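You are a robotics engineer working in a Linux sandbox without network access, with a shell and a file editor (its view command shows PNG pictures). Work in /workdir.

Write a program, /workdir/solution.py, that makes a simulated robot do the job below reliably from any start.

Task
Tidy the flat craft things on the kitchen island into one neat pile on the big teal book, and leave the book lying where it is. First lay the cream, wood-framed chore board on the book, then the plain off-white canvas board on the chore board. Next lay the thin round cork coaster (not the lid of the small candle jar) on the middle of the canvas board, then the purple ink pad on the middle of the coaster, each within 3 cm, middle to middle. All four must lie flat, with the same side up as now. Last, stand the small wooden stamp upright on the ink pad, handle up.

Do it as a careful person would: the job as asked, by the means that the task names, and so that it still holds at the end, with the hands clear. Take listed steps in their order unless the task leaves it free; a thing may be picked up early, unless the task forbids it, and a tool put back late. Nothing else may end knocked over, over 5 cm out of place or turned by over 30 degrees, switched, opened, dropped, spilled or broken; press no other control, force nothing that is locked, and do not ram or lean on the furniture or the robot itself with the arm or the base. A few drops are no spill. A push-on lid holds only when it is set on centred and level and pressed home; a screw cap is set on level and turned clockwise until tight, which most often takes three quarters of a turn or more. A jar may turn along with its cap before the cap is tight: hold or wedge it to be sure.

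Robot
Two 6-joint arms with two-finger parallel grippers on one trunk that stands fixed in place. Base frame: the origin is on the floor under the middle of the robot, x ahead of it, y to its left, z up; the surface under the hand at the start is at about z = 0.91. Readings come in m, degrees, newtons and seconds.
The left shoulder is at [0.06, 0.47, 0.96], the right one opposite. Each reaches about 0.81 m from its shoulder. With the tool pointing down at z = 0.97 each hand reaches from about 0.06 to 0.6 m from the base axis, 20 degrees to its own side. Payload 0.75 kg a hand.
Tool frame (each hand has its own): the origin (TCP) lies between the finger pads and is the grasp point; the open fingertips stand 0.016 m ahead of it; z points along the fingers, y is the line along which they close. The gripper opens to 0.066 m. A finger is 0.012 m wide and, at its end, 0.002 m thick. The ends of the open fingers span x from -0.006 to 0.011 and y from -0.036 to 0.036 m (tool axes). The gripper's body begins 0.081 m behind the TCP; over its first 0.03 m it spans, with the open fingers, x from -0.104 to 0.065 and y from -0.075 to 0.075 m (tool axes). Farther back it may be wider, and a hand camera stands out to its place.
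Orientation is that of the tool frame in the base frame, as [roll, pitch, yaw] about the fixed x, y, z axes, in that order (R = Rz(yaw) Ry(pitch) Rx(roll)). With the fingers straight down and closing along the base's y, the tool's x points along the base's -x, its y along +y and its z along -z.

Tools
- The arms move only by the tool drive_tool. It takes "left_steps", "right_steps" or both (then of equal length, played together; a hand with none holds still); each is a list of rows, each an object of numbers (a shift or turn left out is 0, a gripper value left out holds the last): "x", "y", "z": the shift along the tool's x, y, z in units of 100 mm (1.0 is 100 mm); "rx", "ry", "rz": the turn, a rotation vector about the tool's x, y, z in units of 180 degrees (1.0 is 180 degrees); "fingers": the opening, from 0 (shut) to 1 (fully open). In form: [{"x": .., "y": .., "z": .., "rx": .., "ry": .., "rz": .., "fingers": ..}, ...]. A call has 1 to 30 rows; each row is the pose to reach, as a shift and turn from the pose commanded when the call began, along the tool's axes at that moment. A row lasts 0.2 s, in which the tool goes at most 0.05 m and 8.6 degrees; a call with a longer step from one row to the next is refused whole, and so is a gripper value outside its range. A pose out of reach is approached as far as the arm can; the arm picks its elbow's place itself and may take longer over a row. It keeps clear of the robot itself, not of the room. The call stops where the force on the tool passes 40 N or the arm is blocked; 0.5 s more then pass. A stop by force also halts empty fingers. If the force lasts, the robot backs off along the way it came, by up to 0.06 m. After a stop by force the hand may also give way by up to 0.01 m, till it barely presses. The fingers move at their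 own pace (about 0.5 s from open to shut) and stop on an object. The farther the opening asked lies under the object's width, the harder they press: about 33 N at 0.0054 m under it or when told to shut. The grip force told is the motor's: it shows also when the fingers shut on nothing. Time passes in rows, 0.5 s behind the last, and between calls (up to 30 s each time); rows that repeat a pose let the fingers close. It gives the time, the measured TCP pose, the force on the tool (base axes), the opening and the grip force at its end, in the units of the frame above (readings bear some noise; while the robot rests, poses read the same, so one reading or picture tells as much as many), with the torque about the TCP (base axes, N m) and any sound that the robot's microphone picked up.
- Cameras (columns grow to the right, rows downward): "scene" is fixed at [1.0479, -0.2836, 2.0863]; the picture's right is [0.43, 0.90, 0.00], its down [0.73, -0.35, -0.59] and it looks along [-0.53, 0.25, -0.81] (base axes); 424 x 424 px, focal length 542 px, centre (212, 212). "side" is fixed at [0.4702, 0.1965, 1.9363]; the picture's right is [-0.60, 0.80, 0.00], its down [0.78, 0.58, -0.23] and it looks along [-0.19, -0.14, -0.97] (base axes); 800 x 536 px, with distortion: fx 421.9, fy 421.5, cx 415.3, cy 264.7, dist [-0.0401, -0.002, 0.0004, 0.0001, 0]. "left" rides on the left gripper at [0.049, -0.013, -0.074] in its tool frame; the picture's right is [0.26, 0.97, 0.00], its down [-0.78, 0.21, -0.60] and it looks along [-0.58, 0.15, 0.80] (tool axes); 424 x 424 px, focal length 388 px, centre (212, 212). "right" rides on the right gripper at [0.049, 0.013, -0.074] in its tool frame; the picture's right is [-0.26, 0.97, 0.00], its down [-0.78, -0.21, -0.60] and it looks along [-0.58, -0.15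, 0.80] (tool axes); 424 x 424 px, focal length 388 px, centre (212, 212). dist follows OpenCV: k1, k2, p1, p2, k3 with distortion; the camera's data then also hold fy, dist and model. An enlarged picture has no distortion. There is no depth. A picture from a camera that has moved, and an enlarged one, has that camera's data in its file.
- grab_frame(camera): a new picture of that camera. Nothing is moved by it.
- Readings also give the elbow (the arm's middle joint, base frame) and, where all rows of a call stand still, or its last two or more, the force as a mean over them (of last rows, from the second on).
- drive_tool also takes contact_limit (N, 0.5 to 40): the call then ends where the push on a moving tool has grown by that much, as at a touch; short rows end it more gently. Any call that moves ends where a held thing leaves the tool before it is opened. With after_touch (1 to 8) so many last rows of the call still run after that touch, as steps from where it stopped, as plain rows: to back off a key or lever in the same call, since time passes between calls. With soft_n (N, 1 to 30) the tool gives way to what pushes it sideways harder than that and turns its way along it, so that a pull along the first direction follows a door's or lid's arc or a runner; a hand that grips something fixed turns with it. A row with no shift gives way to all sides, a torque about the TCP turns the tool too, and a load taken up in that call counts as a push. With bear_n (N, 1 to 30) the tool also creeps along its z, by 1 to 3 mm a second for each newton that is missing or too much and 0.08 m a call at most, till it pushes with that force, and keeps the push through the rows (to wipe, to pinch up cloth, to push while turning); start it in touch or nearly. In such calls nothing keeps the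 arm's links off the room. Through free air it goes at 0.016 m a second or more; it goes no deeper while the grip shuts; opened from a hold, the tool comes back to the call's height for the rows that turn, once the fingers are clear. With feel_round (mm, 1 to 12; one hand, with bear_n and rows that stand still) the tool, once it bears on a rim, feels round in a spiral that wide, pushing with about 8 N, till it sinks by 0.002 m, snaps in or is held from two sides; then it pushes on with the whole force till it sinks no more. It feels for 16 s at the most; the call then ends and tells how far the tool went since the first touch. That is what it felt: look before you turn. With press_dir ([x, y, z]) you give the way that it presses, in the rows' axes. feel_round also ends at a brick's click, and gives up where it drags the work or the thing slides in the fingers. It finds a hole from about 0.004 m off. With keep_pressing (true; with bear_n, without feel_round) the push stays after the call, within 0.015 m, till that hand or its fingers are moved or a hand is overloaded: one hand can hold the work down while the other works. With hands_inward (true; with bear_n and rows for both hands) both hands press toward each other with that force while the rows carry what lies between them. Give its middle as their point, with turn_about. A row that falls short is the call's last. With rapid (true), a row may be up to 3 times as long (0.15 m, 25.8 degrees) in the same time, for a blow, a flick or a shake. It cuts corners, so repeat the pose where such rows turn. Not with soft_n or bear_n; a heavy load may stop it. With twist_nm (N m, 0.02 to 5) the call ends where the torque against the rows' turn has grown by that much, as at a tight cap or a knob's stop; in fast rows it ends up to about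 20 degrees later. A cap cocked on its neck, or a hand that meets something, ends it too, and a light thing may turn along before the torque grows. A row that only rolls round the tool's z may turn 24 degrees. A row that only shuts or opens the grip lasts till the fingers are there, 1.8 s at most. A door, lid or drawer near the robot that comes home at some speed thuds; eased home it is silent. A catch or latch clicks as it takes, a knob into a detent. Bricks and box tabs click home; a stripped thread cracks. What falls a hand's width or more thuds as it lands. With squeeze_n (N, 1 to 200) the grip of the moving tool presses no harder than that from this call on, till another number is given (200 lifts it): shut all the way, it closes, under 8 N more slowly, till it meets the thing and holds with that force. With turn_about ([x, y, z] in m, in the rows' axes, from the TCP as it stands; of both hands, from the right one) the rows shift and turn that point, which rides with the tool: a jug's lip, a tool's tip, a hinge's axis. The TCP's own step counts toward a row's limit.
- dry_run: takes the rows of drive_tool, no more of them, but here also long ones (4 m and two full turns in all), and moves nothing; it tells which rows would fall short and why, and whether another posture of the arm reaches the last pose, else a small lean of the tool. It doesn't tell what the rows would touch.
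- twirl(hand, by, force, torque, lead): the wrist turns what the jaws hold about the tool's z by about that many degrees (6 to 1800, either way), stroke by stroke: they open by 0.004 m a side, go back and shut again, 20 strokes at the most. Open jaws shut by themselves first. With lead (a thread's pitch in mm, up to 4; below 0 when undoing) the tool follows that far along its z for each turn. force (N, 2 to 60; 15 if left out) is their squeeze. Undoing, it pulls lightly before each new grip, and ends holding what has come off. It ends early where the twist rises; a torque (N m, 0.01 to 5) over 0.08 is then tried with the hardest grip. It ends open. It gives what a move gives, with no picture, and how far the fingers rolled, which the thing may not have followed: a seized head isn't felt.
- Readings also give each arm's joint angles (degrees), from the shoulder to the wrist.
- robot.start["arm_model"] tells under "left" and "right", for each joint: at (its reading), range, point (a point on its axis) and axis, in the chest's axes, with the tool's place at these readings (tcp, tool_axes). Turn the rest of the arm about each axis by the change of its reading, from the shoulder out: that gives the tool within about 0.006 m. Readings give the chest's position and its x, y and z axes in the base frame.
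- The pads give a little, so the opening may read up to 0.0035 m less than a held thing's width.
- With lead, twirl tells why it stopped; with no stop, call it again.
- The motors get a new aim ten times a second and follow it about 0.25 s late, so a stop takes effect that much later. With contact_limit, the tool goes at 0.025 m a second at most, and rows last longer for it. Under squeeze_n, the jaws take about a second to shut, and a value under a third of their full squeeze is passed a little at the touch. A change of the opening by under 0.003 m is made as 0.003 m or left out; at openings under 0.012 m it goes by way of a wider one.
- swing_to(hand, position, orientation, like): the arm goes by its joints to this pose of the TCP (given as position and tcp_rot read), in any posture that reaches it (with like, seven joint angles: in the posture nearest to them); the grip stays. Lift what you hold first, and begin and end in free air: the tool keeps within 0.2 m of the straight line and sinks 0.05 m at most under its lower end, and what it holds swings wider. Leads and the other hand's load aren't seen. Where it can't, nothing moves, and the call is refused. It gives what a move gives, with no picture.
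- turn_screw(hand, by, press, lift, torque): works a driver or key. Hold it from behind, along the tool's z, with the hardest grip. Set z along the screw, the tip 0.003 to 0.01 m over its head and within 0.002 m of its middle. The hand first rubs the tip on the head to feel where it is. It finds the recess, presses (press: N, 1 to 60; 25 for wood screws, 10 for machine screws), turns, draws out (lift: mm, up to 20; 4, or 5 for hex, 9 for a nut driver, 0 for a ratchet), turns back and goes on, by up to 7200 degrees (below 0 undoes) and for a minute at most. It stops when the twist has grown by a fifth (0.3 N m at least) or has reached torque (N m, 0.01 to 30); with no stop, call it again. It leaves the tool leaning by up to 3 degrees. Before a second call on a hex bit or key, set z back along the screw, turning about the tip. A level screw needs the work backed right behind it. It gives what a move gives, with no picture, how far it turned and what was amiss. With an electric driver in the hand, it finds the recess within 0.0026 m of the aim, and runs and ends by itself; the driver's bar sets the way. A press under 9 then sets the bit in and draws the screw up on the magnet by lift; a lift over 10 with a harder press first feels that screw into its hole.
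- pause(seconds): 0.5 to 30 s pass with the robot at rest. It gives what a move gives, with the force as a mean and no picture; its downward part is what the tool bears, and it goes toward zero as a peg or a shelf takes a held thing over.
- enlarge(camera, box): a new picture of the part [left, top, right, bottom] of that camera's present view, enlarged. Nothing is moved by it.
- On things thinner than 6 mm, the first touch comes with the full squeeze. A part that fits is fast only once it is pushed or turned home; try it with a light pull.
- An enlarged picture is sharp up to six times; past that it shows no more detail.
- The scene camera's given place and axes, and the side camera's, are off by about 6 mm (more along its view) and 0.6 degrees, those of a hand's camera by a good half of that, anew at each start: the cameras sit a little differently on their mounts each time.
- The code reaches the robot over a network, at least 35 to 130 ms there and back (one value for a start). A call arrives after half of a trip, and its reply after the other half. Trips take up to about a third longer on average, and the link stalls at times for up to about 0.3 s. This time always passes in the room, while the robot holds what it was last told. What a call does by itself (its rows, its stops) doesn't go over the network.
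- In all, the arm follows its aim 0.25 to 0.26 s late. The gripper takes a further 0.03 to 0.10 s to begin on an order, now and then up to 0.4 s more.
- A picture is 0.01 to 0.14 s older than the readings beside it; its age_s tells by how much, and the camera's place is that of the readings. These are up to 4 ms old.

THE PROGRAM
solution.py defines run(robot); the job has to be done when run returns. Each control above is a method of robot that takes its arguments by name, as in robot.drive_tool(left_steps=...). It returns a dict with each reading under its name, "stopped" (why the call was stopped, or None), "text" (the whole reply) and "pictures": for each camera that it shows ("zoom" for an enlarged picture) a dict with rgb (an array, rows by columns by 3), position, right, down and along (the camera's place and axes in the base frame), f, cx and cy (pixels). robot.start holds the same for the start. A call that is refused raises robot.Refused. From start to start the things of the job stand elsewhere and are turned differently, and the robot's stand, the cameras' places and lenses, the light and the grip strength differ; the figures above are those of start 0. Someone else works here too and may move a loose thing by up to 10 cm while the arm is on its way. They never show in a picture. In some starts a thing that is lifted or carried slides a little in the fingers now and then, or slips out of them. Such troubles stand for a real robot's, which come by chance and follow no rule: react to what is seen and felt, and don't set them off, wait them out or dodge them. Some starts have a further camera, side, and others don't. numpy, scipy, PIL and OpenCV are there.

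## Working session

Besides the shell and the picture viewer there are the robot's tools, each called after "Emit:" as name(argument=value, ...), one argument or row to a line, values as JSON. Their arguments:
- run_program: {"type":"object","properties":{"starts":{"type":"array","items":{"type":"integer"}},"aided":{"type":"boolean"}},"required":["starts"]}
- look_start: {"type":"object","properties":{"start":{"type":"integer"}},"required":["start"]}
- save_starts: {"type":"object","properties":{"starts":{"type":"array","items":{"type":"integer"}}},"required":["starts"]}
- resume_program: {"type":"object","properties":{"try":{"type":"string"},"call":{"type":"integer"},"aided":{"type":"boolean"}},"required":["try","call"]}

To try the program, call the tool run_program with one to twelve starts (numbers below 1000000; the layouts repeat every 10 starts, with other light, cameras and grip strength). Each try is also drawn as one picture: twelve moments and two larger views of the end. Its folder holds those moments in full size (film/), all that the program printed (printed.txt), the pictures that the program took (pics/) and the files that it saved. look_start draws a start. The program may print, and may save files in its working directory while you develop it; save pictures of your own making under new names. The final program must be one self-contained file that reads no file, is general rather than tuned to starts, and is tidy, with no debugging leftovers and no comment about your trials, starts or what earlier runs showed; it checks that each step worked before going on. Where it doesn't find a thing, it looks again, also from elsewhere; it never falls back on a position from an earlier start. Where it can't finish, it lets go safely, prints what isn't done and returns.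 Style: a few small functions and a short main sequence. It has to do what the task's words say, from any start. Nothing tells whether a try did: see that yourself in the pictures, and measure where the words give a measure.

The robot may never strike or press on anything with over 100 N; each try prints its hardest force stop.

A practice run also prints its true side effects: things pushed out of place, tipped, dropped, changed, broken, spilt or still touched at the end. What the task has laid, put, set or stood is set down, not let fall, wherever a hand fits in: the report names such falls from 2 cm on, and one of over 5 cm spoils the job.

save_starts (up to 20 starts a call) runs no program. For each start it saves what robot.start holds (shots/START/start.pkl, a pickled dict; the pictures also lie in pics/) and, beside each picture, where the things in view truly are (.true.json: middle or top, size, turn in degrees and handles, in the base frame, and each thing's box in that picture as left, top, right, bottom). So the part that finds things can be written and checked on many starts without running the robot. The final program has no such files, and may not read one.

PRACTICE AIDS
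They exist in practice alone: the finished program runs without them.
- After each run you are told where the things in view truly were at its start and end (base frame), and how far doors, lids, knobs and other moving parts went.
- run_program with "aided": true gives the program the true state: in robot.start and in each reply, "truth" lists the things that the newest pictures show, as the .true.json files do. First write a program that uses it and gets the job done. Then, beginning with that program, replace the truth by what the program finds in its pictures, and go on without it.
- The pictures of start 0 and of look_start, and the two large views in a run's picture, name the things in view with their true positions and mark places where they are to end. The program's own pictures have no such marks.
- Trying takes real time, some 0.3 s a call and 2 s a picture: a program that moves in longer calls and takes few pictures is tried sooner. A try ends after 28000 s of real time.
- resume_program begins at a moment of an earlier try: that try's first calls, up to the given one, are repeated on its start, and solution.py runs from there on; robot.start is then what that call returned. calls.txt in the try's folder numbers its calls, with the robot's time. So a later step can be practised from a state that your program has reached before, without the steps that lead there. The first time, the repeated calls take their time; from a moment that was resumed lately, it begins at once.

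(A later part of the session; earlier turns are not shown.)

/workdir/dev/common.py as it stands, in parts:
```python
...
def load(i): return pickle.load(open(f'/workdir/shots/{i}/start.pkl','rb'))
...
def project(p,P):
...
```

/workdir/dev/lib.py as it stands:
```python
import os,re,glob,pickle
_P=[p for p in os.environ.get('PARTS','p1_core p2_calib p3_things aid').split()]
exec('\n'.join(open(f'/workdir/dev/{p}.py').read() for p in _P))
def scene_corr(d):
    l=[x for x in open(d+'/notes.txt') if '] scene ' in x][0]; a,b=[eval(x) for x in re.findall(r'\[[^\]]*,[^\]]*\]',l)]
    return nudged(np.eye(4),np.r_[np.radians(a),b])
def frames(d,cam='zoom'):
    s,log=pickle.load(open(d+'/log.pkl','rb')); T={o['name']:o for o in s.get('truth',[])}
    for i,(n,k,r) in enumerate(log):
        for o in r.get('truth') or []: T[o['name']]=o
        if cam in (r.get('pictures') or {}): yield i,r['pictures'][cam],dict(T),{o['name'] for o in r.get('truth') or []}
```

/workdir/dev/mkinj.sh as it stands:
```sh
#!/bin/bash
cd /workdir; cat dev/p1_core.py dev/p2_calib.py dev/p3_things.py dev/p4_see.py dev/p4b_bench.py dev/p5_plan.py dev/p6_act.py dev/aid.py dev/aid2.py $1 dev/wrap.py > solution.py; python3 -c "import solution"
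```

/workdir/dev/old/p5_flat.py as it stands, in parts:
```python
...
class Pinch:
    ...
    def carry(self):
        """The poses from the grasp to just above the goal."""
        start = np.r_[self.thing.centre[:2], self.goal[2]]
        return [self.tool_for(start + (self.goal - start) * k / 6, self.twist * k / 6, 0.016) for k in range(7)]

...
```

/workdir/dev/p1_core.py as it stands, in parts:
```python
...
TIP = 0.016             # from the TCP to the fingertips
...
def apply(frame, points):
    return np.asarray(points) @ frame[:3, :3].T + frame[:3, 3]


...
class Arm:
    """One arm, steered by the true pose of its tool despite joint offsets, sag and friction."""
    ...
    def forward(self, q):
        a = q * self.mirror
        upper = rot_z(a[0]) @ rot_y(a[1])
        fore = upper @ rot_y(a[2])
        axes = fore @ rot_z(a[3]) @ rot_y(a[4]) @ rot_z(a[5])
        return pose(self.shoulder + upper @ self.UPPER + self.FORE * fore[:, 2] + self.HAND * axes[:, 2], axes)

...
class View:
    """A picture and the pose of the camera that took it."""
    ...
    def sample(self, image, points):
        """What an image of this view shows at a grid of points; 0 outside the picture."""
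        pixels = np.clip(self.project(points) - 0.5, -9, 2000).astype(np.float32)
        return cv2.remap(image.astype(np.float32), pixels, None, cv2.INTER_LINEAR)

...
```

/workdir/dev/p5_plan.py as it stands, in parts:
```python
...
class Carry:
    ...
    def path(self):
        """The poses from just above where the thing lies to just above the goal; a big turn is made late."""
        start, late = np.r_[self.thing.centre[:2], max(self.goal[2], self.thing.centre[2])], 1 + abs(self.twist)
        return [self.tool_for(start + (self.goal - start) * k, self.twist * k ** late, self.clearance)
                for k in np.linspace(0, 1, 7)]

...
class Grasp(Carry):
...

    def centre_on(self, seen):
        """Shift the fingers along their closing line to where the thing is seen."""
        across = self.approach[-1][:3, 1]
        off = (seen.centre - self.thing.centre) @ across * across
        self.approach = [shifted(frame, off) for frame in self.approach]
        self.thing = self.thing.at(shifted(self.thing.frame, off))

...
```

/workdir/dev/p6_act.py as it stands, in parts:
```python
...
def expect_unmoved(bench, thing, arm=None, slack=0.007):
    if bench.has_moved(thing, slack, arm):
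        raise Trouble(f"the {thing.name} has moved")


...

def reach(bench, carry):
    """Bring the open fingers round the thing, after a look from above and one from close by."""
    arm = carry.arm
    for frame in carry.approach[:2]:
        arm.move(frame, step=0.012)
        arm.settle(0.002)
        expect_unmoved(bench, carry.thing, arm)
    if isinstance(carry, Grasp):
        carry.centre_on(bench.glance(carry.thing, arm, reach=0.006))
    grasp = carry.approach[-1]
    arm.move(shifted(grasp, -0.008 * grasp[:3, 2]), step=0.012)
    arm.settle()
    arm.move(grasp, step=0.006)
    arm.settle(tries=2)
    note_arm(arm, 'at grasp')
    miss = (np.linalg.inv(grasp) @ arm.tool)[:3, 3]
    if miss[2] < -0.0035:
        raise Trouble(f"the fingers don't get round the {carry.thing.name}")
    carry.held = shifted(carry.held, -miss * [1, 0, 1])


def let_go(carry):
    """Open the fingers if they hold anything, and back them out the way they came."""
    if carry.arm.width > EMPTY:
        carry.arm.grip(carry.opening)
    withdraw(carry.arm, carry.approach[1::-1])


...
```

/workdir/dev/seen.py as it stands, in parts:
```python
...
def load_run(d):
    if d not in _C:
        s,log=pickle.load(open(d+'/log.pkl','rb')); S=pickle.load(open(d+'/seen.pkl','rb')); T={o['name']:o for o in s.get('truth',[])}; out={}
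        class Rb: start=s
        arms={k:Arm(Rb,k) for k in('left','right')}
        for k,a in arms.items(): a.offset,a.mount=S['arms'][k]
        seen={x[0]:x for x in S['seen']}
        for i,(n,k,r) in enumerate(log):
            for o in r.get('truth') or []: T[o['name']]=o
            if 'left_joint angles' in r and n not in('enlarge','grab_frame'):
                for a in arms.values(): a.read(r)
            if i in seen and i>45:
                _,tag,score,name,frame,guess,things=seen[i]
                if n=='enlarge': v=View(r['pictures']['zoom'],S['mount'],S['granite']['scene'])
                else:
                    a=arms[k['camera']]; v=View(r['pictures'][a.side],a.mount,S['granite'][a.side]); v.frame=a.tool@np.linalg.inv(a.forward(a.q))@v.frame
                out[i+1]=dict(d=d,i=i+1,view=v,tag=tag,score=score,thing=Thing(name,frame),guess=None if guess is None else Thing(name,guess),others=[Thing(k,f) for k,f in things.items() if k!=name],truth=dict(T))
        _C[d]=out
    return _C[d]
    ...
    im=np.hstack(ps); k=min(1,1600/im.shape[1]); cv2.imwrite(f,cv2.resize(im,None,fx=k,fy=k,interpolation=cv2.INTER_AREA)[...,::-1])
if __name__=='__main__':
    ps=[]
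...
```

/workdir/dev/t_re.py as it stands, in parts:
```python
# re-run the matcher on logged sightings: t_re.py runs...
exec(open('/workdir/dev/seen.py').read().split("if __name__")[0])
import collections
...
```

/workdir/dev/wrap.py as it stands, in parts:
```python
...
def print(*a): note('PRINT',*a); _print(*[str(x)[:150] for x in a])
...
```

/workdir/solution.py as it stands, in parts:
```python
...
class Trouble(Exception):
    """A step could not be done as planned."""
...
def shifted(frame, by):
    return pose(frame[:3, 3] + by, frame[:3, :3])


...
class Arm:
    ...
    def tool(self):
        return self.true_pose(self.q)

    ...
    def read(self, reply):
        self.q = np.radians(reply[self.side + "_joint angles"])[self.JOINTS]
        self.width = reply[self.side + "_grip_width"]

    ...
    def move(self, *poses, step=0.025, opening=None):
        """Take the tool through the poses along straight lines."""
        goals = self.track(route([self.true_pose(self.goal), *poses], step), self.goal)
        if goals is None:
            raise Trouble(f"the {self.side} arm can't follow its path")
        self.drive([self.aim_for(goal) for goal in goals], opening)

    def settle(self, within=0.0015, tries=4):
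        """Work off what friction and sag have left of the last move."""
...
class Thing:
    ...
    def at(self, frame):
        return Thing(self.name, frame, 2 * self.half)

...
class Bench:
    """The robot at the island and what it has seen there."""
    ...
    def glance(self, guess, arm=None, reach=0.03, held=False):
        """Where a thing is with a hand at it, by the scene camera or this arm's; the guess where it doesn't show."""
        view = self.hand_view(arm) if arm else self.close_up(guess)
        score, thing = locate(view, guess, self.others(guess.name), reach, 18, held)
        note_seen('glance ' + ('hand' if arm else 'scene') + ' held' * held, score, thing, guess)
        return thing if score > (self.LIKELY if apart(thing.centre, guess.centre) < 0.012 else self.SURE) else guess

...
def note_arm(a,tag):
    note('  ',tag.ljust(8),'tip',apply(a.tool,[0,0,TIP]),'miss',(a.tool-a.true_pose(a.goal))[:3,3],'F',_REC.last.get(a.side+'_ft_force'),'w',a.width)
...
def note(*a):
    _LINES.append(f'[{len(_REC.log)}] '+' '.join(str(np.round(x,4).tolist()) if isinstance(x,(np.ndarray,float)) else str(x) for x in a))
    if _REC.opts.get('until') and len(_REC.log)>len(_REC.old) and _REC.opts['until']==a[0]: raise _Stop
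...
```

View /tmp/s.png

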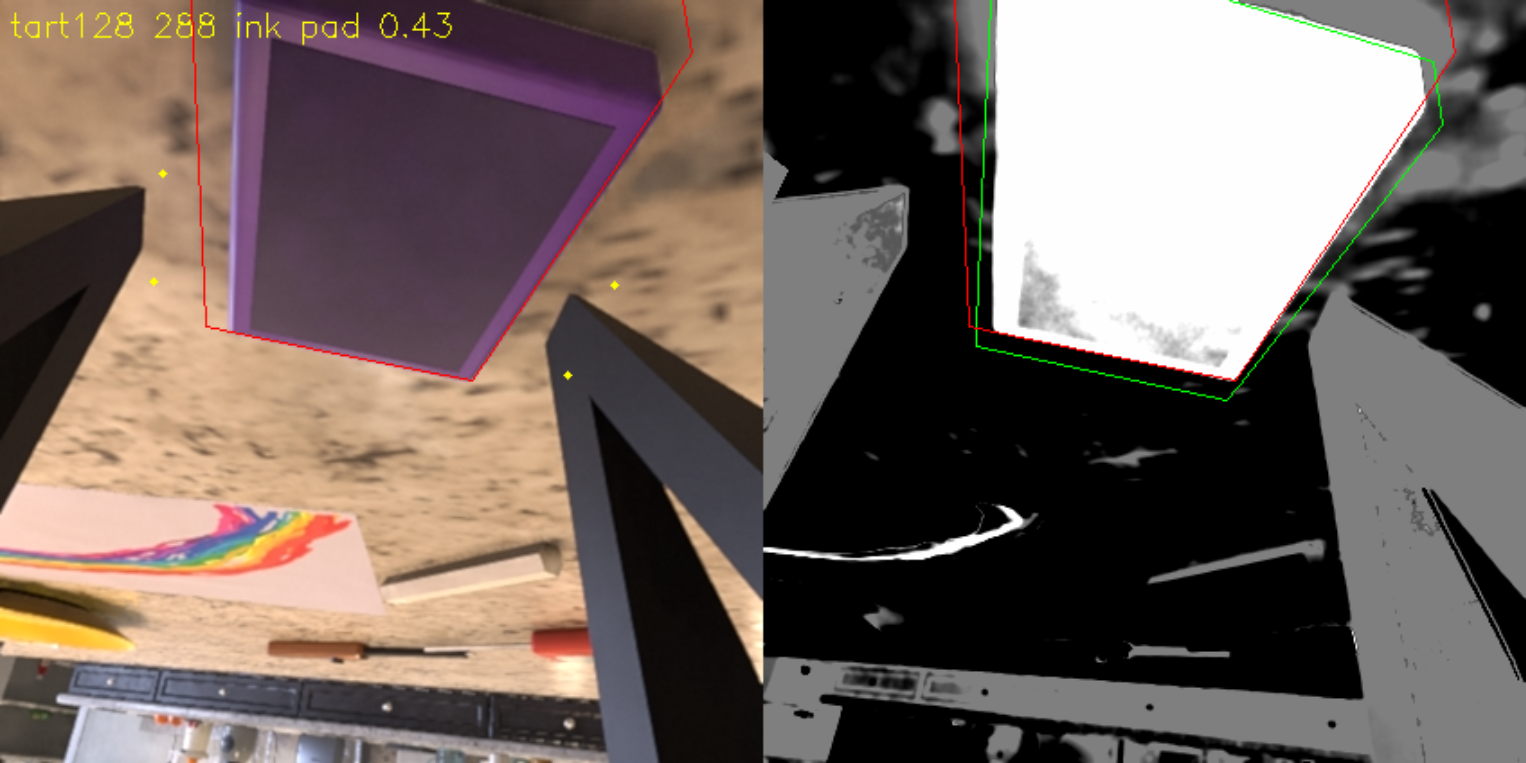

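```bash
cd /workdir && grep -h speckles runs/0[123]*/notes.txt | awk -F, '{print NF}' | sort | uniq -c; mkdir -p dev/old/v5 && cp dev/p*.py dev/old/v5/ && python3 - <<'EOF'
p='dev/p6_act.py'; s=open(p).read()
old=s[s.index('def reach(bench, carry):'):s.index('def let_go(carry):')]
new='''def gets_round(carry):
    """Take the open fingers the last bit of the way; gives whether they got round the thing."""
    arm, grasp = carry.arm, carry.approach[-1]
    arm.move(shifted(grasp, -0.008 * grasp[:3, 2]), step=0.012)
    arm.settle()
    arm.move(grasp, step=0.006)
    arm.settle(tries=2)
    note_arm(arm, 'at grasp')
    miss = (np.linalg.inv(grasp) @ arm.tool)[:3, 3]
    if miss[2] < -0.0035:
        return False
    carry.held = shifted(carry.held, -miss * [1, 0, 1])
    return True


def straddles(bench, carry):
    """Centre the fingers by the hand's camera and lower them; where they stop short, try a little to each side."""
    seen = bench.glance(carry.thing, carry.arm, reach=0.006)
    for aside in (0, 0.0035, -0.0035):
        carry.centre_on(seen, aside)
        if aside:
            carry.arm.move(carry.approach[1], step=0.012)
            carry.arm.settle(0.002)
            expect_unmoved(bench, bench.things[seen.name], carry.arm)
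        if gets_round(carry):
            return True
    return False


def reach(bench, carry):
    """Bring the open fingers round the thing, after a look from above and one from close by."""
    for frame in carry.approach[:2]:
        carry.arm.move(frame, step=0.012)
        carry.arm.settle(0.002)
        expect_unmoved(bench, carry.thing, carry.arm)
    if not (straddles(bench, carry) if isinstance(carry, Grasp) else gets_round(carry)):
        raise Trouble(f"the fingers don't get round the {carry.thing.name}")


'''
s=s.replace(old,new); open(p,'w').write(s)
p='dev/p5_plan.py'; s=open(p).read()
s=s.replace('''    def centre_on(self, seen):
        """Shift the fingers along their closing line to where the thing is seen."""
        across = self.approach[-1][:3, 1]
        off = (seen.centre - self.thing.centre) @ across * across
''','''    def centre_on(self, seen, aside):
        """Shift the fingers along their closing line to where the thing is seen, or so far aside from there."""
        across = self.approach[-1][:3, 1]
        off = ((seen.centre - self.thing.centre) @ across + aside) * across
''')
open(p,'w').write(s)
EOF
cat dev/mkinj.sh dev/inj_drop.py; cat > dev/inj_aim.py <<'EOF'

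# ======== injection: the hand camera's estimate of the ink pad is off across the fingers
_glance=Bench.glance
def _g(self,guess,arm=None,reach=0.03,held=False):
    t=_glance(self,guess,arm,reach,held)
    if arm and reach==0.006 and guess.name=='ink pad':
        sign=1 if int(self.robot.start['pictures']['scene']['f']*100)%2 else -1
        note('INJECT',sign); t=t.at(shifted(t.frame,sign*0.0072*arm.tool[:3,1]))
    return t
Bench.glance=_g
EOF
dev/mkinj.sh dev/inj_aim.py; tail -5 solution.py | cut -c1-120; grep -c INJECT solution.py
```

```text
     11 3
    165 4
#!/bin/bash
cd /workdir; cat dev/p1_core.py dev/p2_calib.py dev/p3_things.py dev/p4_see.py dev/p4b_bench.py dev/p5_plan.py dev/p6_act.py dev/aid.py dev/aid2.py $1 dev/wrap.py > solution.py; python3 -c "import solution"

# ======== dev: injected drops
_bring=bring; _DROP=set(PILE[1:]); _R=[]
def bring(bench, carry):
    name=carry.thing.name
    if not _R: _R.append(np.random.default_rng(int(_REC.start['pictures']['scene']['rgb'].sum())))
    if name not in _DROP: return _bring(bench,carry)
    _DROP.discard(name)
    arm,path=carry.arm,carry.path(); k=int(_R[0].integers(1,6))
    arm.move(path[0],step=0.012); arm.move(*path[1:k+1],step=.02)
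    with suppress(Trouble):
        if isinstance(carry,Pinch):
            arm.grip(carry.width+0.003)
            arm.read(_REC.drive_tool(**{arm.side+'_steps':[dict(z=-0.5,fingers=.4)]*2},rapid=True))
            arm.read(_REC.drive_tool(**{arm.side+'_steps':[dict(z=0.001,fingers=.4)]}))
            arm.forget_aim()
        else: arm.grip(OPEN)
    note('STATE DROPPED',name,k)
    raise Trouble('dropped')
    note('real',round(_time.time()-t),'cpu',round(_time.process_time()))
    open('notes.txt','w').write('\n'.join(_LINES)+'\n')
    if _REC.old: _print('\n'.join(l[:200] for l in _LINES if int(l[1:l.index(']')])>len(_REC.old))[-2500:])
    _pk.dump((_REC.start,_REC.log),open('log.pkl','wb'))
    if _BENCH: b=_BENCH[0]; _pk.dump(dict(seen=_SEEN,mount=b.mount,granite=b.granite,front=b.front,arms={a.side:(a.offse
1
```

Emit:
run_program(
  starts=[103,104,105,109,110,112],
  aided=true,
)

```text
start 103: the program ran to its end; ended at 372 s after 357 calls; force stops 0; side effects: none; picture: runs/033_start103/film.png
truly, at the start (base frame, m): chore board middle [0.407, 0.263, 0.913], turned 74.0 degrees; first atlas book middle [0.465, 0.03, 0.924], turned -179.0 degrees; canvas board middle [0.446, -0.152, 0.912], turned -2.0 degrees; cork coaster middle [0.382, -0.343, 0.913], turned -135.0 degrees; ink pad middle [0.579, 0.233, 0.916], turned 91.0 degrees; chore stamp middle [0.694, 0.081, 0.939], turned 142.0 degrees
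truly, at the end (base frame, m): chore board middle [0.471, 0.031, 0.941], turned 90.0 degrees; first atlas book middle [0.465, 0.03, 0.924], turned -136.0 degrees; canvas board middle [0.471, 0.032, 0.946], turned 0.0 degrees; cork coaster middle [0.473, 0.034, 0.951], turned -100.0 degrees; ink pad middle [0.473, 0.035, 0.96], turned 91.0 degrees; chore stamp middle [0.469, 0.034, 0.995], turned 126.0 degrees
truly, parts that move: gadget drawer slides from 0 (shut) to 420 (open) mm: 0 at the start, 0 to 0 on the way, 0 at the end; thermometer power key slides from 0 (shut) to 2 (open) mm: -0 at the start, -0 to -0 on the way, -0 at the end
The pile stands.

start 104: the program ran to its end; ended at 534 s after 553 calls; force stops 0; side effects: none; picture: runs/033_start104/film.png
truly, at the start (base frame, m): chore board middle [0.338, 0.313, 0.913], turned 155.0 degrees; first atlas book middle [0.415, 0.08, 0.924], turned -179.0 degrees; canvas board middle [0.372, -0.139, 0.912], turned -158.0 degrees; cork coaster middle [0.371, -0.312, 0.913], turned -77.0 degrees; ink pad middle [0.624, 0.288, 0.916], turned 33.0 degrees; chore stamp middle [0.528, 0.281, 0.939], turned 67.0 degrees; cork candle lid middle [0.58, -0.265, 0.968], turned 90.0 degrees; cedar candle middle [0.58, -0.265, 0.935], turned 115.0 degrees
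truly, at the end (base frame, m): chore board middle [0.424, 0.079, 0.941], turned 90.0 degrees; first atlas book middle [0.415, 0.08, 0.924], turned 157.0 degrees; canvas board middle [0.422, 0.078, 0.946], turned 179.0 degrees; cork coaster middle [0.424, 0.079, 0.951], turned -37.0 degrees; ink pad middle [0.424, 0.079, 0.96], turned 26.0 degrees; chore stamp middle [0.421, 0.074, 0.995], turned 66.0 degrees
Looking again: the fingers don't get round the ink pad.
Looking again: the fingers don't get round the ink pad.
Looking again: the ink pad has moved.
Looking again: the fingers don't get round the ink pad.
The pile stands.

start 105: the program ran to its end; ended at 374 s after 364 calls; force stops 0; side effects: none; picture: runs/033_start105/film.png
truly, at the start (base frame, m): chore board middle [0.351, 0.315, 0.913], turned 163.0 degrees; first atlas book middle [0.415, 0.08, 0.924], turned -179.0 degrees; canvas board middle [0.402, -0.129, 0.912], turned -6.0 degrees; cork coaster middle [0.313, -0.296, 0.913], turned -3.0 degrees; ink pad middle [0.537, 0.316, 0.916], turned -13.0 degrees; chore stamp middle [0.642, 0.184, 0.939], turned 97.0 degrees; cork candle lid middle [0.58, -0.265, 0.968], turned 90.0 degrees; cedar candle middle [0.58, -0.265, 0.935], turned 115.0 degrees
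truly, at the end (base frame, m): chore board middle [0.414, 0.082, 0.941], turned 87.0 degrees; first atlas book middle [0.415, 0.08, 0.924], turned -70.0 degrees; canvas board middle [0.41, 0.08, 0.946], turned -1.0 degrees; cork coaster middle [0.413, 0.082, 0.951], turned 22.0 degrees; ink pad middle [0.414, 0.084, 0.96], turned 0.0 degrees; chore stamp middle [0.413, 0.085, 0.995], turned 97.0 degrees; hobnail glass middle [0.45, -0.59, 0.804], turned 90.0 degrees
truly, parts that move: thermometer power key slides from 0 (shut) to 2 (open) mm: -0 at the start, -0 to -0 on the way, -0 at the end
Looking again: the chore board has moved.
The pile stands.

start 109: the program ran to its end; ended at 350 s after 350 calls; force stops 0; side effects: none; picture: runs/033_start109/film.png
truly, at the start (base frame, m): chore board middle [0.404, 0.263, 0.913], turned -106.0 degrees; first atlas book middle [0.415, 0.03, 0.924], turned -179.0 degrees; canvas board middle [0.39, -0.19, 0.912], turned 90.0 degrees; cork coaster middle [0.448, -0.356, 0.913], turned 84.0 degrees; ink pad middle [0.662, 0.242, 0.916], turned -154.0 degrees; chore stamp middle [0.624, 0.113, 0.939], turned 41.0 degrees; cork candle lid middle [0.58, -0.315, 0.968], turned 90.0 degrees; cedar candle middle [0.58, -0.315, 0.935], turned 115.0 degrees
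truly, at the end (base frame, m): chore board middle [0.421, 0.032, 0.941], turned -92.0 degrees; first atlas book middle [0.415, 0.03, 0.924], turned -172.0 degrees; canvas board middle [0.421, 0.029, 0.946], turned 180.0 degrees; cork coaster middle [0.422, 0.03, 0.951], turned 104.0 degrees; ink pad middle [0.423, 0.029, 0.96], turned 179.0 degrees; chore stamp middle [0.424, 0.03, 0.995], turned 40.0 degrees; cork candle lid middle [0.58, -0.315, 0.968], turned 90.0 degrees; cedar candle middle [0.58, -0.315, 0.935], turned 115.0 degrees
truly, parts that move: thermometer power key slides from 0 (shut) to 2 (open) mm: -0 at the start, -0 to -0 on the way, -0 at the end
The pile stands.

start 110: the program ran to its end; ended at 576 s after 613 calls; force stops 0; side effects: none; picture: runs/033_start110/film.png
truly, at the start (base frame, m): chore board middle [0.344, 0.251, 0.913], turned 88.0 degrees; first atlas book middle [0.415, 0.08, 0.924], turned -179.0 degrees; canvas board middle [0.39, -0.131, 0.912], turned 162.0 degrees; cork coaster middle [0.324, -0.317, 0.913], turned -85.0 degrees; ink pad middle [0.624, 0.292, 0.916], turned 5.0 degrees; chore stamp middle [0.629, 0.12, 0.939], turned -140.0 degrees; cork candle lid middle [0.58, -0.265, 0.968], turned 90.0 degrees; cedar candle middle [0.58, -0.265, 0.935], turned 115.0 degrees
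truly, at the end (base frame, m): chore board middle [0.422, 0.08, 0.941], turned 90.0 degrees; first atlas book middle [0.415, 0.08, 0.924], turned 165.0 degrees; canvas board middle [0.422, 0.078, 0.946], turned 179.0 degrees; cork coaster middle [0.424, 0.079, 0.951], turned -48.0 degrees; ink pad middle [0.424, 0.079, 0.96], turned 1.0 degrees; chore stamp middle [0.424, 0.079, 0.995], turned -140.0 degrees; hobnail glass middle [0.45, -0.59, 0.804], turned 90.0 degrees
truly, parts that move: thermometer power key slides from 0 (shut) to 2 (open) mm: -0 at the start, -0 to -0 on the way, -0 at the end
Looking again: the fingers don't get round the ink pad.
Looking again: the fingers don't get round the ink pad.
Looking again: the fingers don't get round the ink pad.
Looking again: the fingers don't get round the ink pad.
Looking again: the fingers don't get round the ink pad.
The pile stands.

start 112: the program ran to its end; ended at 360 s after 355 calls; force stops 0; side effects: none; picture: runs/033_start112/film.png
truly, at the start (base frame, m): chore board middle [0.364, 0.285, 0.913], turned 3.0 degrees; first atlas book middle [0.415, 0.08, 0.924], turned -179.0 degrees; canvas board middle [0.342, -0.104, 0.912], turned -4.0 degrees; cork coaster middle [0.384, -0.301, 0.913], turned 79.0 degrees; ink pad middle [0.613, 0.3, 0.916], turned 93.0 degrees; chore stamp middle [0.609, 0.207, 0.939], turned 14.0 degrees; cork candle lid middle [0.58, -0.265, 0.968], turned 90.0 degrees; cedar candle middle [0.58, -0.265, 0.935], turned 115.0 degrees; hobnail glass middle [0.45, -0.59, 0.804], turned 90.0 degrees
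truly, at the end (base frame, m): chore board middle [0.415, 0.086, 0.941], turned -97.0 degrees; first atlas book middle [0.415, 0.08, 0.924], turned -89.0 degrees; canvas board middle [0.415, 0.089, 0.946], turned 3.0 degrees; cork coaster middle [0.414, 0.085, 0.951], turned 126.0 degrees; ink pad middle [0.413, 0.081, 0.96], turned 90.0 degrees; chore stamp middle [0.414, 0.082, 0.995], turned 14.0 degrees; hobnail glass middle [0.45, -0.59, 0.804], turned 90.0 degrees
truly, parts that move: thermometer power key slides from 0 (shut) to 2 (open) mm: -0 at the start, -0 to -0 on the way, -0 at the end
The pile stands.
```

```bash
cd /workdir && for s in 103 104 105 109 110 112; do echo == $s; awk '/STATE ink pad/,/STATE stamp/' runs/033_start$s/notes.txt | grep -E "CARRY|hand|at grasp|gripped|INJECT|PRINT" | cut -c1-150 | head -24; done
```

```text
== 103
[285] CARRY ink pad left [-90.0, 0.0, 60.0] 0.016 cpu 41
[294]       glance hand ink pad 0.55 [0.577, 0.233, 0.916] -89  vs guess [-1, 0, 0] 1 vs truth [-2, 0, 0] 0 tilt 0
[294] INJECT -1
[298]    at grasp tip [0.5695, 0.2323, 0.9181] miss [-0.0002, -0.0005, 0.0006] F [-24.2, 4.3, -2.9] w 0.0658
[299]    gripped  tip [0.5705, 0.2327, 0.9175] miss [0.0009, -0.0, -0.0] F [-18.9, 3.3, 0.1] w 0.0549
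== 104
[276] CARRY ink pad left [33.0, -32.0, 70.0] 0.016 cpu 41
[291]       glance hand ink pad 0.72 [0.624, 0.291, 0.916] 33  vs guess [0, -1, 0] 0 vs truth [0, 3, 0] 0 tilt 0
[291] INJECT -1
[297]    at grasp tip [0.6302, 0.2842, 0.9242] miss [0.0012, -0.0008, 0.0083] F [16.2, -10.8, 22.6] w 0.0655
[305]    at grasp tip [0.6281, 0.2881, 0.923] miss [0.0011, 0.0001, 0.0072] F [6.1, -7.0, 21.3] w 0.0658
[317]    at grasp tip [0.6334, 0.2818, 0.9241] miss [0.0025, -0.0004, 0.0082] F [2.1, -1.6, 17.7] w 0.0661
[320] PRINT Looking again: the fingers don't get round the ink pad.
[329] CARRY ink pad left [35.0, -34.0, 70.0] 0.016 cpu 44
[342]       glance hand ink pad 0.7 [0.628, 0.293, 0.916] 34  vs guess [-1, -1, 0] -1 vs truth [0, 4, 0] -1 tilt 0
[342] INJECT -1
[346]    at grasp tip [0.6358, 0.2867, 0.9236] miss [0.0022, -0.0009, 0.0078] F [-23.0, 7.9, 7.9] w 0.0661
[355]    at grasp tip [0.6327, 0.2898, 0.924] miss [0.0009, -0.0007, 0.0081] F [-17.2, 4.4, 12.9] w 0.0661
[363]    at grasp tip [0.6368, 0.2847, 0.9239] miss [0.001, -0.0001, 0.0081] F [3.8, -2.7, 17.5] w 0.0658
[366] PRINT Looking again: the fingers don't get round the ink pad.
[375] CARRY ink pad left [36.0, -45.0, 70.0] 0.016 cpu 47
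[384]       glance hand ink pad 0.66 [0.63, 0.294, 0.916] 36  vs guess [-1, -2, 0] 0 vs truth [-1, 3, 0] 0 tilt 0
[384] INJECT -1
[392]    at grasp tip [0.6379, 0.2906, 0.9235] miss [0.0016, 0.0014, 0.0077] F [-22.7, 8.2, 11.7] w 0.0661
[403]    at grasp tip [0.635, 0.2907, 0.9232] miss [0.0006, -0.0012, 0.0074] F [6.5, -6.7, 20.5] w 0.0655
[411] PRINT Looking again: the ink pad has moved.
[420] CARRY ink pad left [36.0, -35.0, 70.0] 0.016 cpu 51
[430]       glance hand ink pad 0.71 [0.623, 0.297, 0.916] 35  vs guess [0, -1, 0] -1 vs truth [0, 3, 0] -1 tilt 0
[430] INJECT -1
[437]    at grasp tip [0.6295, 0.2908, 0.9239] miss [0.0012, -0.0005, 0.008] F [11.6, -10.0, 24.1] w 0.0661
== 105
[277] CARRY ink pad left [-14.0, 13.0, 65.0] 0.016 cpu 40
[285]       glance hand ink pad 0.64 [0.537, 0.314, 0.916] -13  vs guess [-2, 0, 0] 1 vs truth [0, -2, 0] 0 tilt 0
[285] INJECT -1
[293]    at grasp tip [0.5402, 0.3065, 0.9237] miss [0.0028, 0.0001, 0.0069] F [5.4, -2.3, 19.0] w 0.0657
[302]    at grasp tip [0.5375, 0.3106, 0.9156] miss [-0.0004, 0.0007, -0.001] F [-3.9, -0.1, -8.0] w 0.0657
[303]    gripped  tip [0.5388, 0.312, 0.9168] miss [0.0009, 0.002, 0.0002] F [6.3, -2.2, -0.1] w 0.0551
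== 109
[269] CARRY ink pad left [25.0, -26.0, 40.0] 0.016 cpu 38
[278]       glance hand ink pad 0.14 [0.67, 0.238, 0.916] 25  vs guess [6, 5, 0] 0 vs truth [8, -4, 0] -1 tilt 0
[278] INJECT -1
[283]    at grasp tip [0.6663, 0.2294, 0.9195] miss [0.0002, 0.0011, -0.0009] F [-23.9, 17.2, -1.6] w 0.066
[284]    gripped  tip [0.6664, 0.2292, 0.9201] miss [0.0003, 0.0009, -0.0002] F [-23.1, 17.0, -0.8] w 0.055
== 110
[273] CARRY ink pad left [5.0, -4.0, 65.0] 0.016 cpu 39
[283]       glance hand ink pad 0.58 [0.618, 0.294, 0.916] 6  vs guess [-2, -1, 0] 1 vs truth [-6, 2, 0] 1 tilt 0
[283] INJECT -1
[291]    at grasp tip [0.6233, 0.2864, 0.9241] miss [0.0025, -0.0011, 0.0073] F [14.5, -9.1, 18.1] w 0.0653
[300]    at grasp tip [0.6243, 0.2904, 0.9244] miss [0.0038, -0.0005, 0.0076] F [9.5, -4.6, 15.1] w 0.0653
[308]    at grasp tip [0.6251, 0.2838, 0.9247] miss [0.0039, -0.0002, 0.0078] F [3.9, -1.2, 12.9] w 0.0657
[311] PRINT Looking again: the fingers don't get round the ink pad.
[320] CARRY ink pad left [10.0, -9.0, 60.0] 0.016 cpu 41
[334]       glance hand ink pad 0.56 [0.614, 0.298, 0.916] 10  vs guess [-2, -1, 0] 0 vs truth [-6, 2, 0] 1 tilt 0
[334] INJECT -1
[342]    at grasp tip [0.6213, 0.2903, 0.9256] miss [0.0038, -0.0013, 0.0079] F [4.8, -3.6, 13.9] w 0.0652
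[356]    at grasp tip [0.6193, 0.2946, 0.9259] miss [0.0025, -0.0005, 0.0082] F [-6.4, 2.2, 14.6] w 0.0659
[368]    at grasp tip [0.6204, 0.2874, 0.9247] miss [0.0023, -0.0009, 0.007] F [10.8, -7.2, 17.7] w 0.0653
[371] PRINT Looking again: the fingers don't get round the ink pad.
[380] CARRY ink pad left [14.0, -13.0, 65.0] 0.016 cpu 43
[390]       glance hand ink pad 0.61 [0.603, 0.301, 0.916] 14  vs guess [-3, 0, 0] 0 vs truth [-6, 2, 0] 1 tilt 0
[390] INJECT -1
[396]    at grasp tip [0.6114, 0.2945, 0.9247] miss [0.0037, -0.0006, 0.0079] F [17.3, -7.3, 16.8] w 0.0653
[406]    at grasp tip [0.6104, 0.2986, 0.9249] miss [0.0035, 0.0, 0.0081] F [-3.9, -0.3, 15.7] w 0.0657
[416]    at grasp tip [0.6123, 0.2906, 0.9247] miss [0.0038, -0.0011, 0.0079] F [-5.1, 2.4, 13.9] w 0.0657
[419] PRINT Looking again: the fingers don't get round the ink pad.
[428] CARRY ink pad left [17.0, -16.0, 65.0] 0.016 cpu 46
[437]       glance hand ink pad 0.6 [0.595, 0.298, 0.916] 17  vs guess [-3, -1, 0] 0 vs truth [-7, 1, 0] 1 tilt 0
[437] INJECT -1
== 112
[279] CARRY ink pad left [-88.0, -2.0, 40.0] 0.026 cpu 42
[288]       glance hand ink pad -0.02 [0.618, 0.295, 0.916] -79  vs guess [5, -5, 0] 9 vs truth [5, -5, 0] 8 tilt 0
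[288] INJECT -1
[294]    at grasp tip [0.6053, 0.2991, 0.9209] miss [-0.0007, -0.001, 0.0005] F [4.3, 1.4, 4.7] w 0.0661
[295]    gripped  tip [0.6053, 0.2991, 0.9209] miss [-0.0007, -0.001, 0.0005] F [-8.8, 0.3, 3.5] w 0.0553
```

```bash
cd /workdir && cat > dev/t_tips.py <<'EOF'
exec(open('/workdir/dev/seen.py').read().rsplit("if __name__",1)[0])
done=set(); ims=[]; E={'left':[],'right':[]}
for d in sorted(glob.glob('runs/0[23]*_start1??'),reverse=True):
    n=d.split('start')[1]
    if n in done or not os.path.exists(d+'/seen.pkl'): continue
    done.add(n); S=pickle.load(open(d+'/seen.pkl','rb')); s0=pickle.load(open(f'shots/{n}/start.pkl','rb'))
    class Rb: start=s0
    out=[]
    for side in('left','right'):
        a=Arm(Rb,side); v=View(s0['pictures'][side],S['arms'][side][1]); T=a.forward(a.q)
        ys=np.arange(-.008,.0081,.00025); xs=np.linspace(0,.005,8); e=[]
        for sg in(-1,1):
            g=np.array([[(x,sg*.033+y,TIP) for y in ys] for x in xs]); p=np.log(v.sample(v.rgb.max(-1),apply(T,g))+10).mean(0)
            dd=-sg*np.gradient(p); e.append(ys[dd.argmax()]*1000 if dd.max()>.06 else np.nan)
        out.append(np.round(e,1).tolist()); E[side].append(np.mean(e))
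        if side=='left' and n in('128','104','110','105','103','112'):
            im=np.uint8(np.clip(v.rgb,0,255))
            for y in(-.033,.033):
                for xx in (-.006,.011): cv2.circle(im,tuple(np.int32(v.project(apply(T,[xx,y,TIP])))),2,(255,255,0),-1)
            cv2.putText(im,n,(5,80),0,.7,(255,255,0)); ims.append(im[50:280])
    print(n,out)
for k in E: print(k,np.nanmean(E[k]).round(2),np.nanstd(E[k]).round(2))
cv2.imwrite('/tmp/s.png',np.vstack([np.hstack(ims[:3]),np.hstack(ims[3:6])])[...,::-1])
EOF
python3 dev/t_tips.py
```

```text
112 [[0.0, 0.5], [-0.5, 1.0]]
110 [[-0.2, -0.5], [0.0, 0.0]]
109 [[-0.2, 0.8], [0.8, 0.3]]
105 [[0.3, 1.8], [-1.2, -0.2]]
104 [[-1.0, -0.7], [-2.0, -2.0]]
103 [[-1.0, 0.5], [-4.2, -1.0]]
197 [[1.0, 1.5], [-0.2, 0.8]]
191 [[-0.2, 0.8], [-1.5, 0.8]]
167 [[-1.0, 0.3], [-0.7, -0.5]]
137 [[1.3, 2.3], [-0.5, -0.5]]
128 [[-1.7, -5.7], [-0.2, -0.5]]
126 [[-0.2, 1.5], [-1.2, 0.3]]
188 [[-0.5, 0.0], [0.0, -0.5]]
164 [[-1.0, -1.5], [-1.2, -1.0]]
151 [[-1.0, -0.7], [-1.5, -0.5]]
149 [[0.0, 0.5], [0.5, 0.3]]
131 [[1.0, 0.3], [-1.2, -0.2]]
196 [[-0.2, 1.3], [0.3, 0.3]]
150 [[0.5, -0.2], [-1.0, 0.0]]
144 [[0.5, 0.5], [-0.2, 0.0]]
142 [[0.5, 1.0], [-0.5, 0.0]]
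138 [[0.0, -0.7], [-0.2, -0.2]]
136 [[-0.2, 0.3], [-0.5, -0.5]]
127 [[0.3, 1.0], [0.3, 0.3]]
120 [[-1.0, -0.7], [-1.0, -0.5]]
118 [[-1.0, -0.2], [1.0, -0.2]]
117 [[0.3, 0.8], [-0.2, -0.5]]
101 [[2.8, -2.2], [-1.0, -0.7]]
173 [[2.0, 1.5], [-4.0, -2.7]]
162 [[0.3, -0.2], [-1.5, -0.7]]
155 [[-1.2, 0.3], [0.8, 0.3]]
143 [[-0.5, 1.0], [1.8, 0.3]]
132 [[1.8, 0.5], [0.3, 0.3]]
107 [[0.0, -0.2], [-1.0, -0.5]]
left 0.06 0.97
right -0.46 0.87
```

View /tmp/s.png

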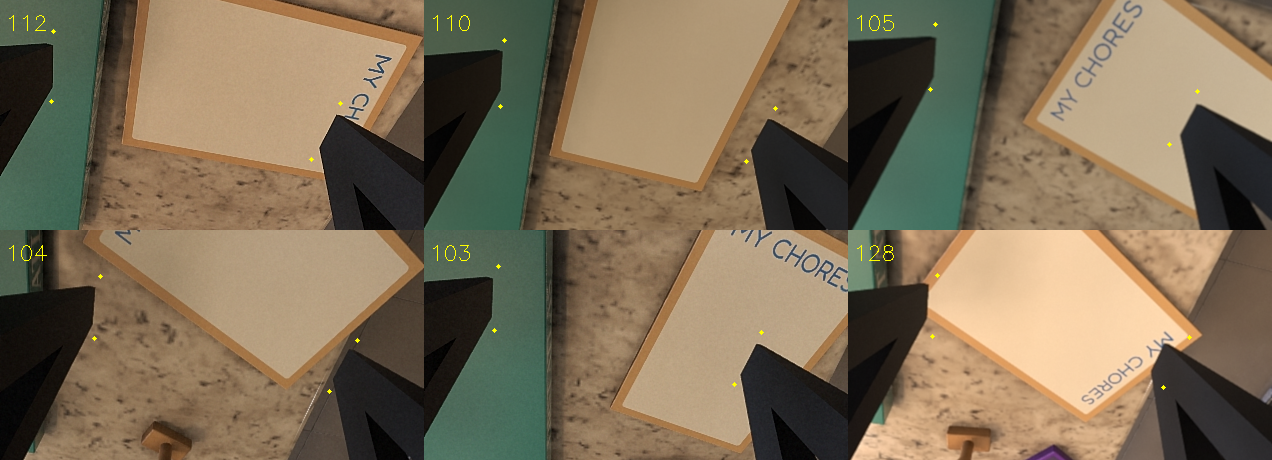

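```bash
cd /workdir && python3 - <<'EOF'
p='dev/p6_act.py'; s=open(p).read()
old=s[s.index('def straddles(bench, carry):'):s.index('def reach(bench, carry):')]
new='''def straddles(bench, carry):
    """Centre the fingers by the hand's camera and lower them; where they stop short, try a little to each side."""
    arm, thing = carry.arm, carry.thing
    for aside in (0, 0.0045, -0.0045):
        carry.centre_on(bench.glance(thing, arm, reach=0.006), aside)
        arm.move(carry.approach[1])
        arm.settle(0.002)
        if gets_round(carry):
            return True
        arm.move(carry.approach[1], step=0.012)
        expect_unmoved(bench, thing, arm)
    return False


'''
s=s.replace(old,new).replace("if miss[2] < -0.0035:","if miss[2] < -0.004:"); open(p,'w').write(s)
EOF
sed -i "s/sign=1 if int(self.robot.start\['pictures'\]\['scene'\]\['f'\]\*100)%2 else -1/sign=-1 if guess.centre[0]>.6 else 1/" dev/inj_aim.py; dev/mkinj.sh dev/inj_aim.py; grep -n "sign=" solution.py
```

```text
1409:        sign=-1 if guess.centre[0]>.6 else 1
```

Emit:
run_program(
  starts=[104,110,105,113],
  aided=true,
)

```text
start 104: the program ran to its end; ended at 390 s after 391 calls; force stops 0; side effects: none; picture: runs/034_start104/film.png
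truly, at the start (base frame, m): chore board middle [0.338, 0.313, 0.913], turned 155.0 degrees; first atlas book middle [0.415, 0.08, 0.924], turned -179.0 degrees; canvas board middle [0.372, -0.139, 0.912], turned -158.0 degrees; cork coaster middle [0.371, -0.312, 0.913], turned -77.0 degrees; ink pad middle [0.624, 0.288, 0.916], turned 33.0 degrees; chore stamp middle [0.528, 0.281, 0.939], turned 67.0 degrees; cork candle lid middle [0.58, -0.265, 0.968], turned 90.0 degrees; cedar candle middle [0.58, -0.265, 0.935], turned 115.0 degrees
truly, at the end (base frame, m): chore board middle [0.415, 0.081, 0.941], turned 89.0 degrees; first atlas book middle [0.415, 0.08, 0.924], turned 44.0 degrees; canvas board middle [0.412, 0.078, 0.946], turned 177.0 degrees; cork coaster middle [0.414, 0.079, 0.951], turned -51.0 degrees; ink pad middle [0.412, 0.078, 0.96], turned 0.0 degrees; chore stamp middle [0.414, 0.079, 0.995], turned 68.0 degrees
The pile stands.

start 110: the program ran to its end; ended at 375 s after 376 calls; force stops 0; side effects: none; picture: runs/034_start110/film.png
truly, at the start (base frame, m): chore board middle [0.344, 0.251, 0.913], turned 88.0 degrees; first atlas book middle [0.415, 0.08, 0.924], turned -179.0 degrees; canvas board middle [0.39, -0.131, 0.912], turned 162.0 degrees; cork coaster middle [0.324, -0.317, 0.913], turned -85.0 degrees; ink pad middle [0.624, 0.292, 0.916], turned 5.0 degrees; chore stamp middle [0.629, 0.12, 0.939], turned -140.0 degrees; cork candle lid middle [0.58, -0.265, 0.968], turned 90.0 degrees; cedar candle middle [0.58, -0.265, 0.935], turned 115.0 degrees
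truly, at the end (base frame, m): chore board middle [0.42, 0.08, 0.941], turned 89.0 degrees; first atlas book middle [0.415, 0.08, 0.924], turned 156.0 degrees; canvas board middle [0.416, 0.078, 0.946], turned -179.0 degrees; cork coaster middle [0.421, 0.077, 0.951], turned -59.0 degrees; ink pad middle [0.422, 0.078, 0.96], turned 2.0 degrees; chore stamp middle [0.422, 0.08, 0.995], turned -140.0 degrees; hobnail glass middle [0.45, -0.59, 0.804], turned 90.0 degrees
truly, parts that move: thermometer power key slides from 0 (shut) to 2 (open) mm: -0 at the start, -0 to -0 on the way, -0 at the end
The pile stands.

start 105: the program ran to its end; ended at 451 s after 439 calls; force stops 0; side effects: none; picture: runs/034_start105/film.png
truly, at the start (base frame, m): chore board middle [0.351, 0.315, 0.913], turned 163.0 degrees; first atlas book middle [0.415, 0.08, 0.924], turned -179.0 degrees; canvas board middle [0.402, -0.129, 0.912], turned -6.0 degrees; cork coaster middle [0.313, -0.296, 0.913], turned -3.0 degrees; ink pad middle [0.537, 0.316, 0.916], turned -13.0 degrees; chore stamp middle [0.642, 0.184, 0.939], turned 97.0 degrees; cork candle lid middle [0.58, -0.265, 0.968], turned 90.0 degrees; cedar candle middle [0.58, -0.265, 0.935], turned 115.0 degrees
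truly, at the end (base frame, m): chore board middle [0.414, 0.086, 0.941], turned 83.0 degrees; first atlas book middle [0.415, 0.08, 0.924], turned -90.0 degrees; canvas board middle [0.415, 0.084, 0.946], turned -1.0 degrees; cork coaster middle [0.416, 0.084, 0.951], turned 23.0 degrees; ink pad middle [0.416, 0.084, 0.96], turned -1.0 degrees; chore stamp middle [0.415, 0.086, 0.995], turned 97.0 degrees; hobnail glass middle [0.45, -0.59, 0.804], turned 90.0 degrees
truly, parts that move: thermometer power key slides from 0 (shut) to 2 (open) mm: -0 at the start, -0 to -0 on the way, -0 at the end
Looking again: the chore board has moved.
Looking again: the fingers have missed the ink pad.
The pile stands.

start 113: the program ran to its end; ended at 377 s after 358 calls; force stops 0; side effects: none; picture: runs/034_start113/film.png
truly, at the start (base frame, m): chore board middle [0.407, 0.263, 0.913], turned 74.0 degrees; first atlas book middle [0.465, 0.03, 0.924], turned -179.0 degrees; canvas board middle [0.446, -0.152, 0.912], turned -2.0 degrees; cork coaster middle [0.382, -0.343, 0.913], turned -135.0 degrees; ink pad middle [0.579, 0.233, 0.916], turned 91.0 degrees; chore stamp middle [0.694, 0.081, 0.939], turned 142.0 degrees; cork candle lid middle [0.63, -0.315, 0.968], turned 90.0 degrees
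truly, at the end (base frame, m): chore board middle [0.471, 0.029, 0.941], turned 88.0 degrees; first atlas book middle [0.465, 0.03, 0.924], turned 131.0 degrees; canvas board middle [0.472, 0.024, 0.946], turned -1.0 degrees; cork coaster middle [0.476, 0.026, 0.951], turned -117.0 degrees; ink pad middle [0.476, 0.024, 0.96], turned 89.0 degrees; chore stamp middle [0.474, 0.024, 0.995], turned 127.0 degrees
truly, parts that move: gadget drawer slides from 0 (shut) to 420 (open) mm: 0 at the start, 0 to 0 on the way, 0 at the end; thermometer power key slides from 0 (shut) to 2 (open) mm: -0 at the start, -0 to -0 on the way, -0 at the end
The pile stands.
```

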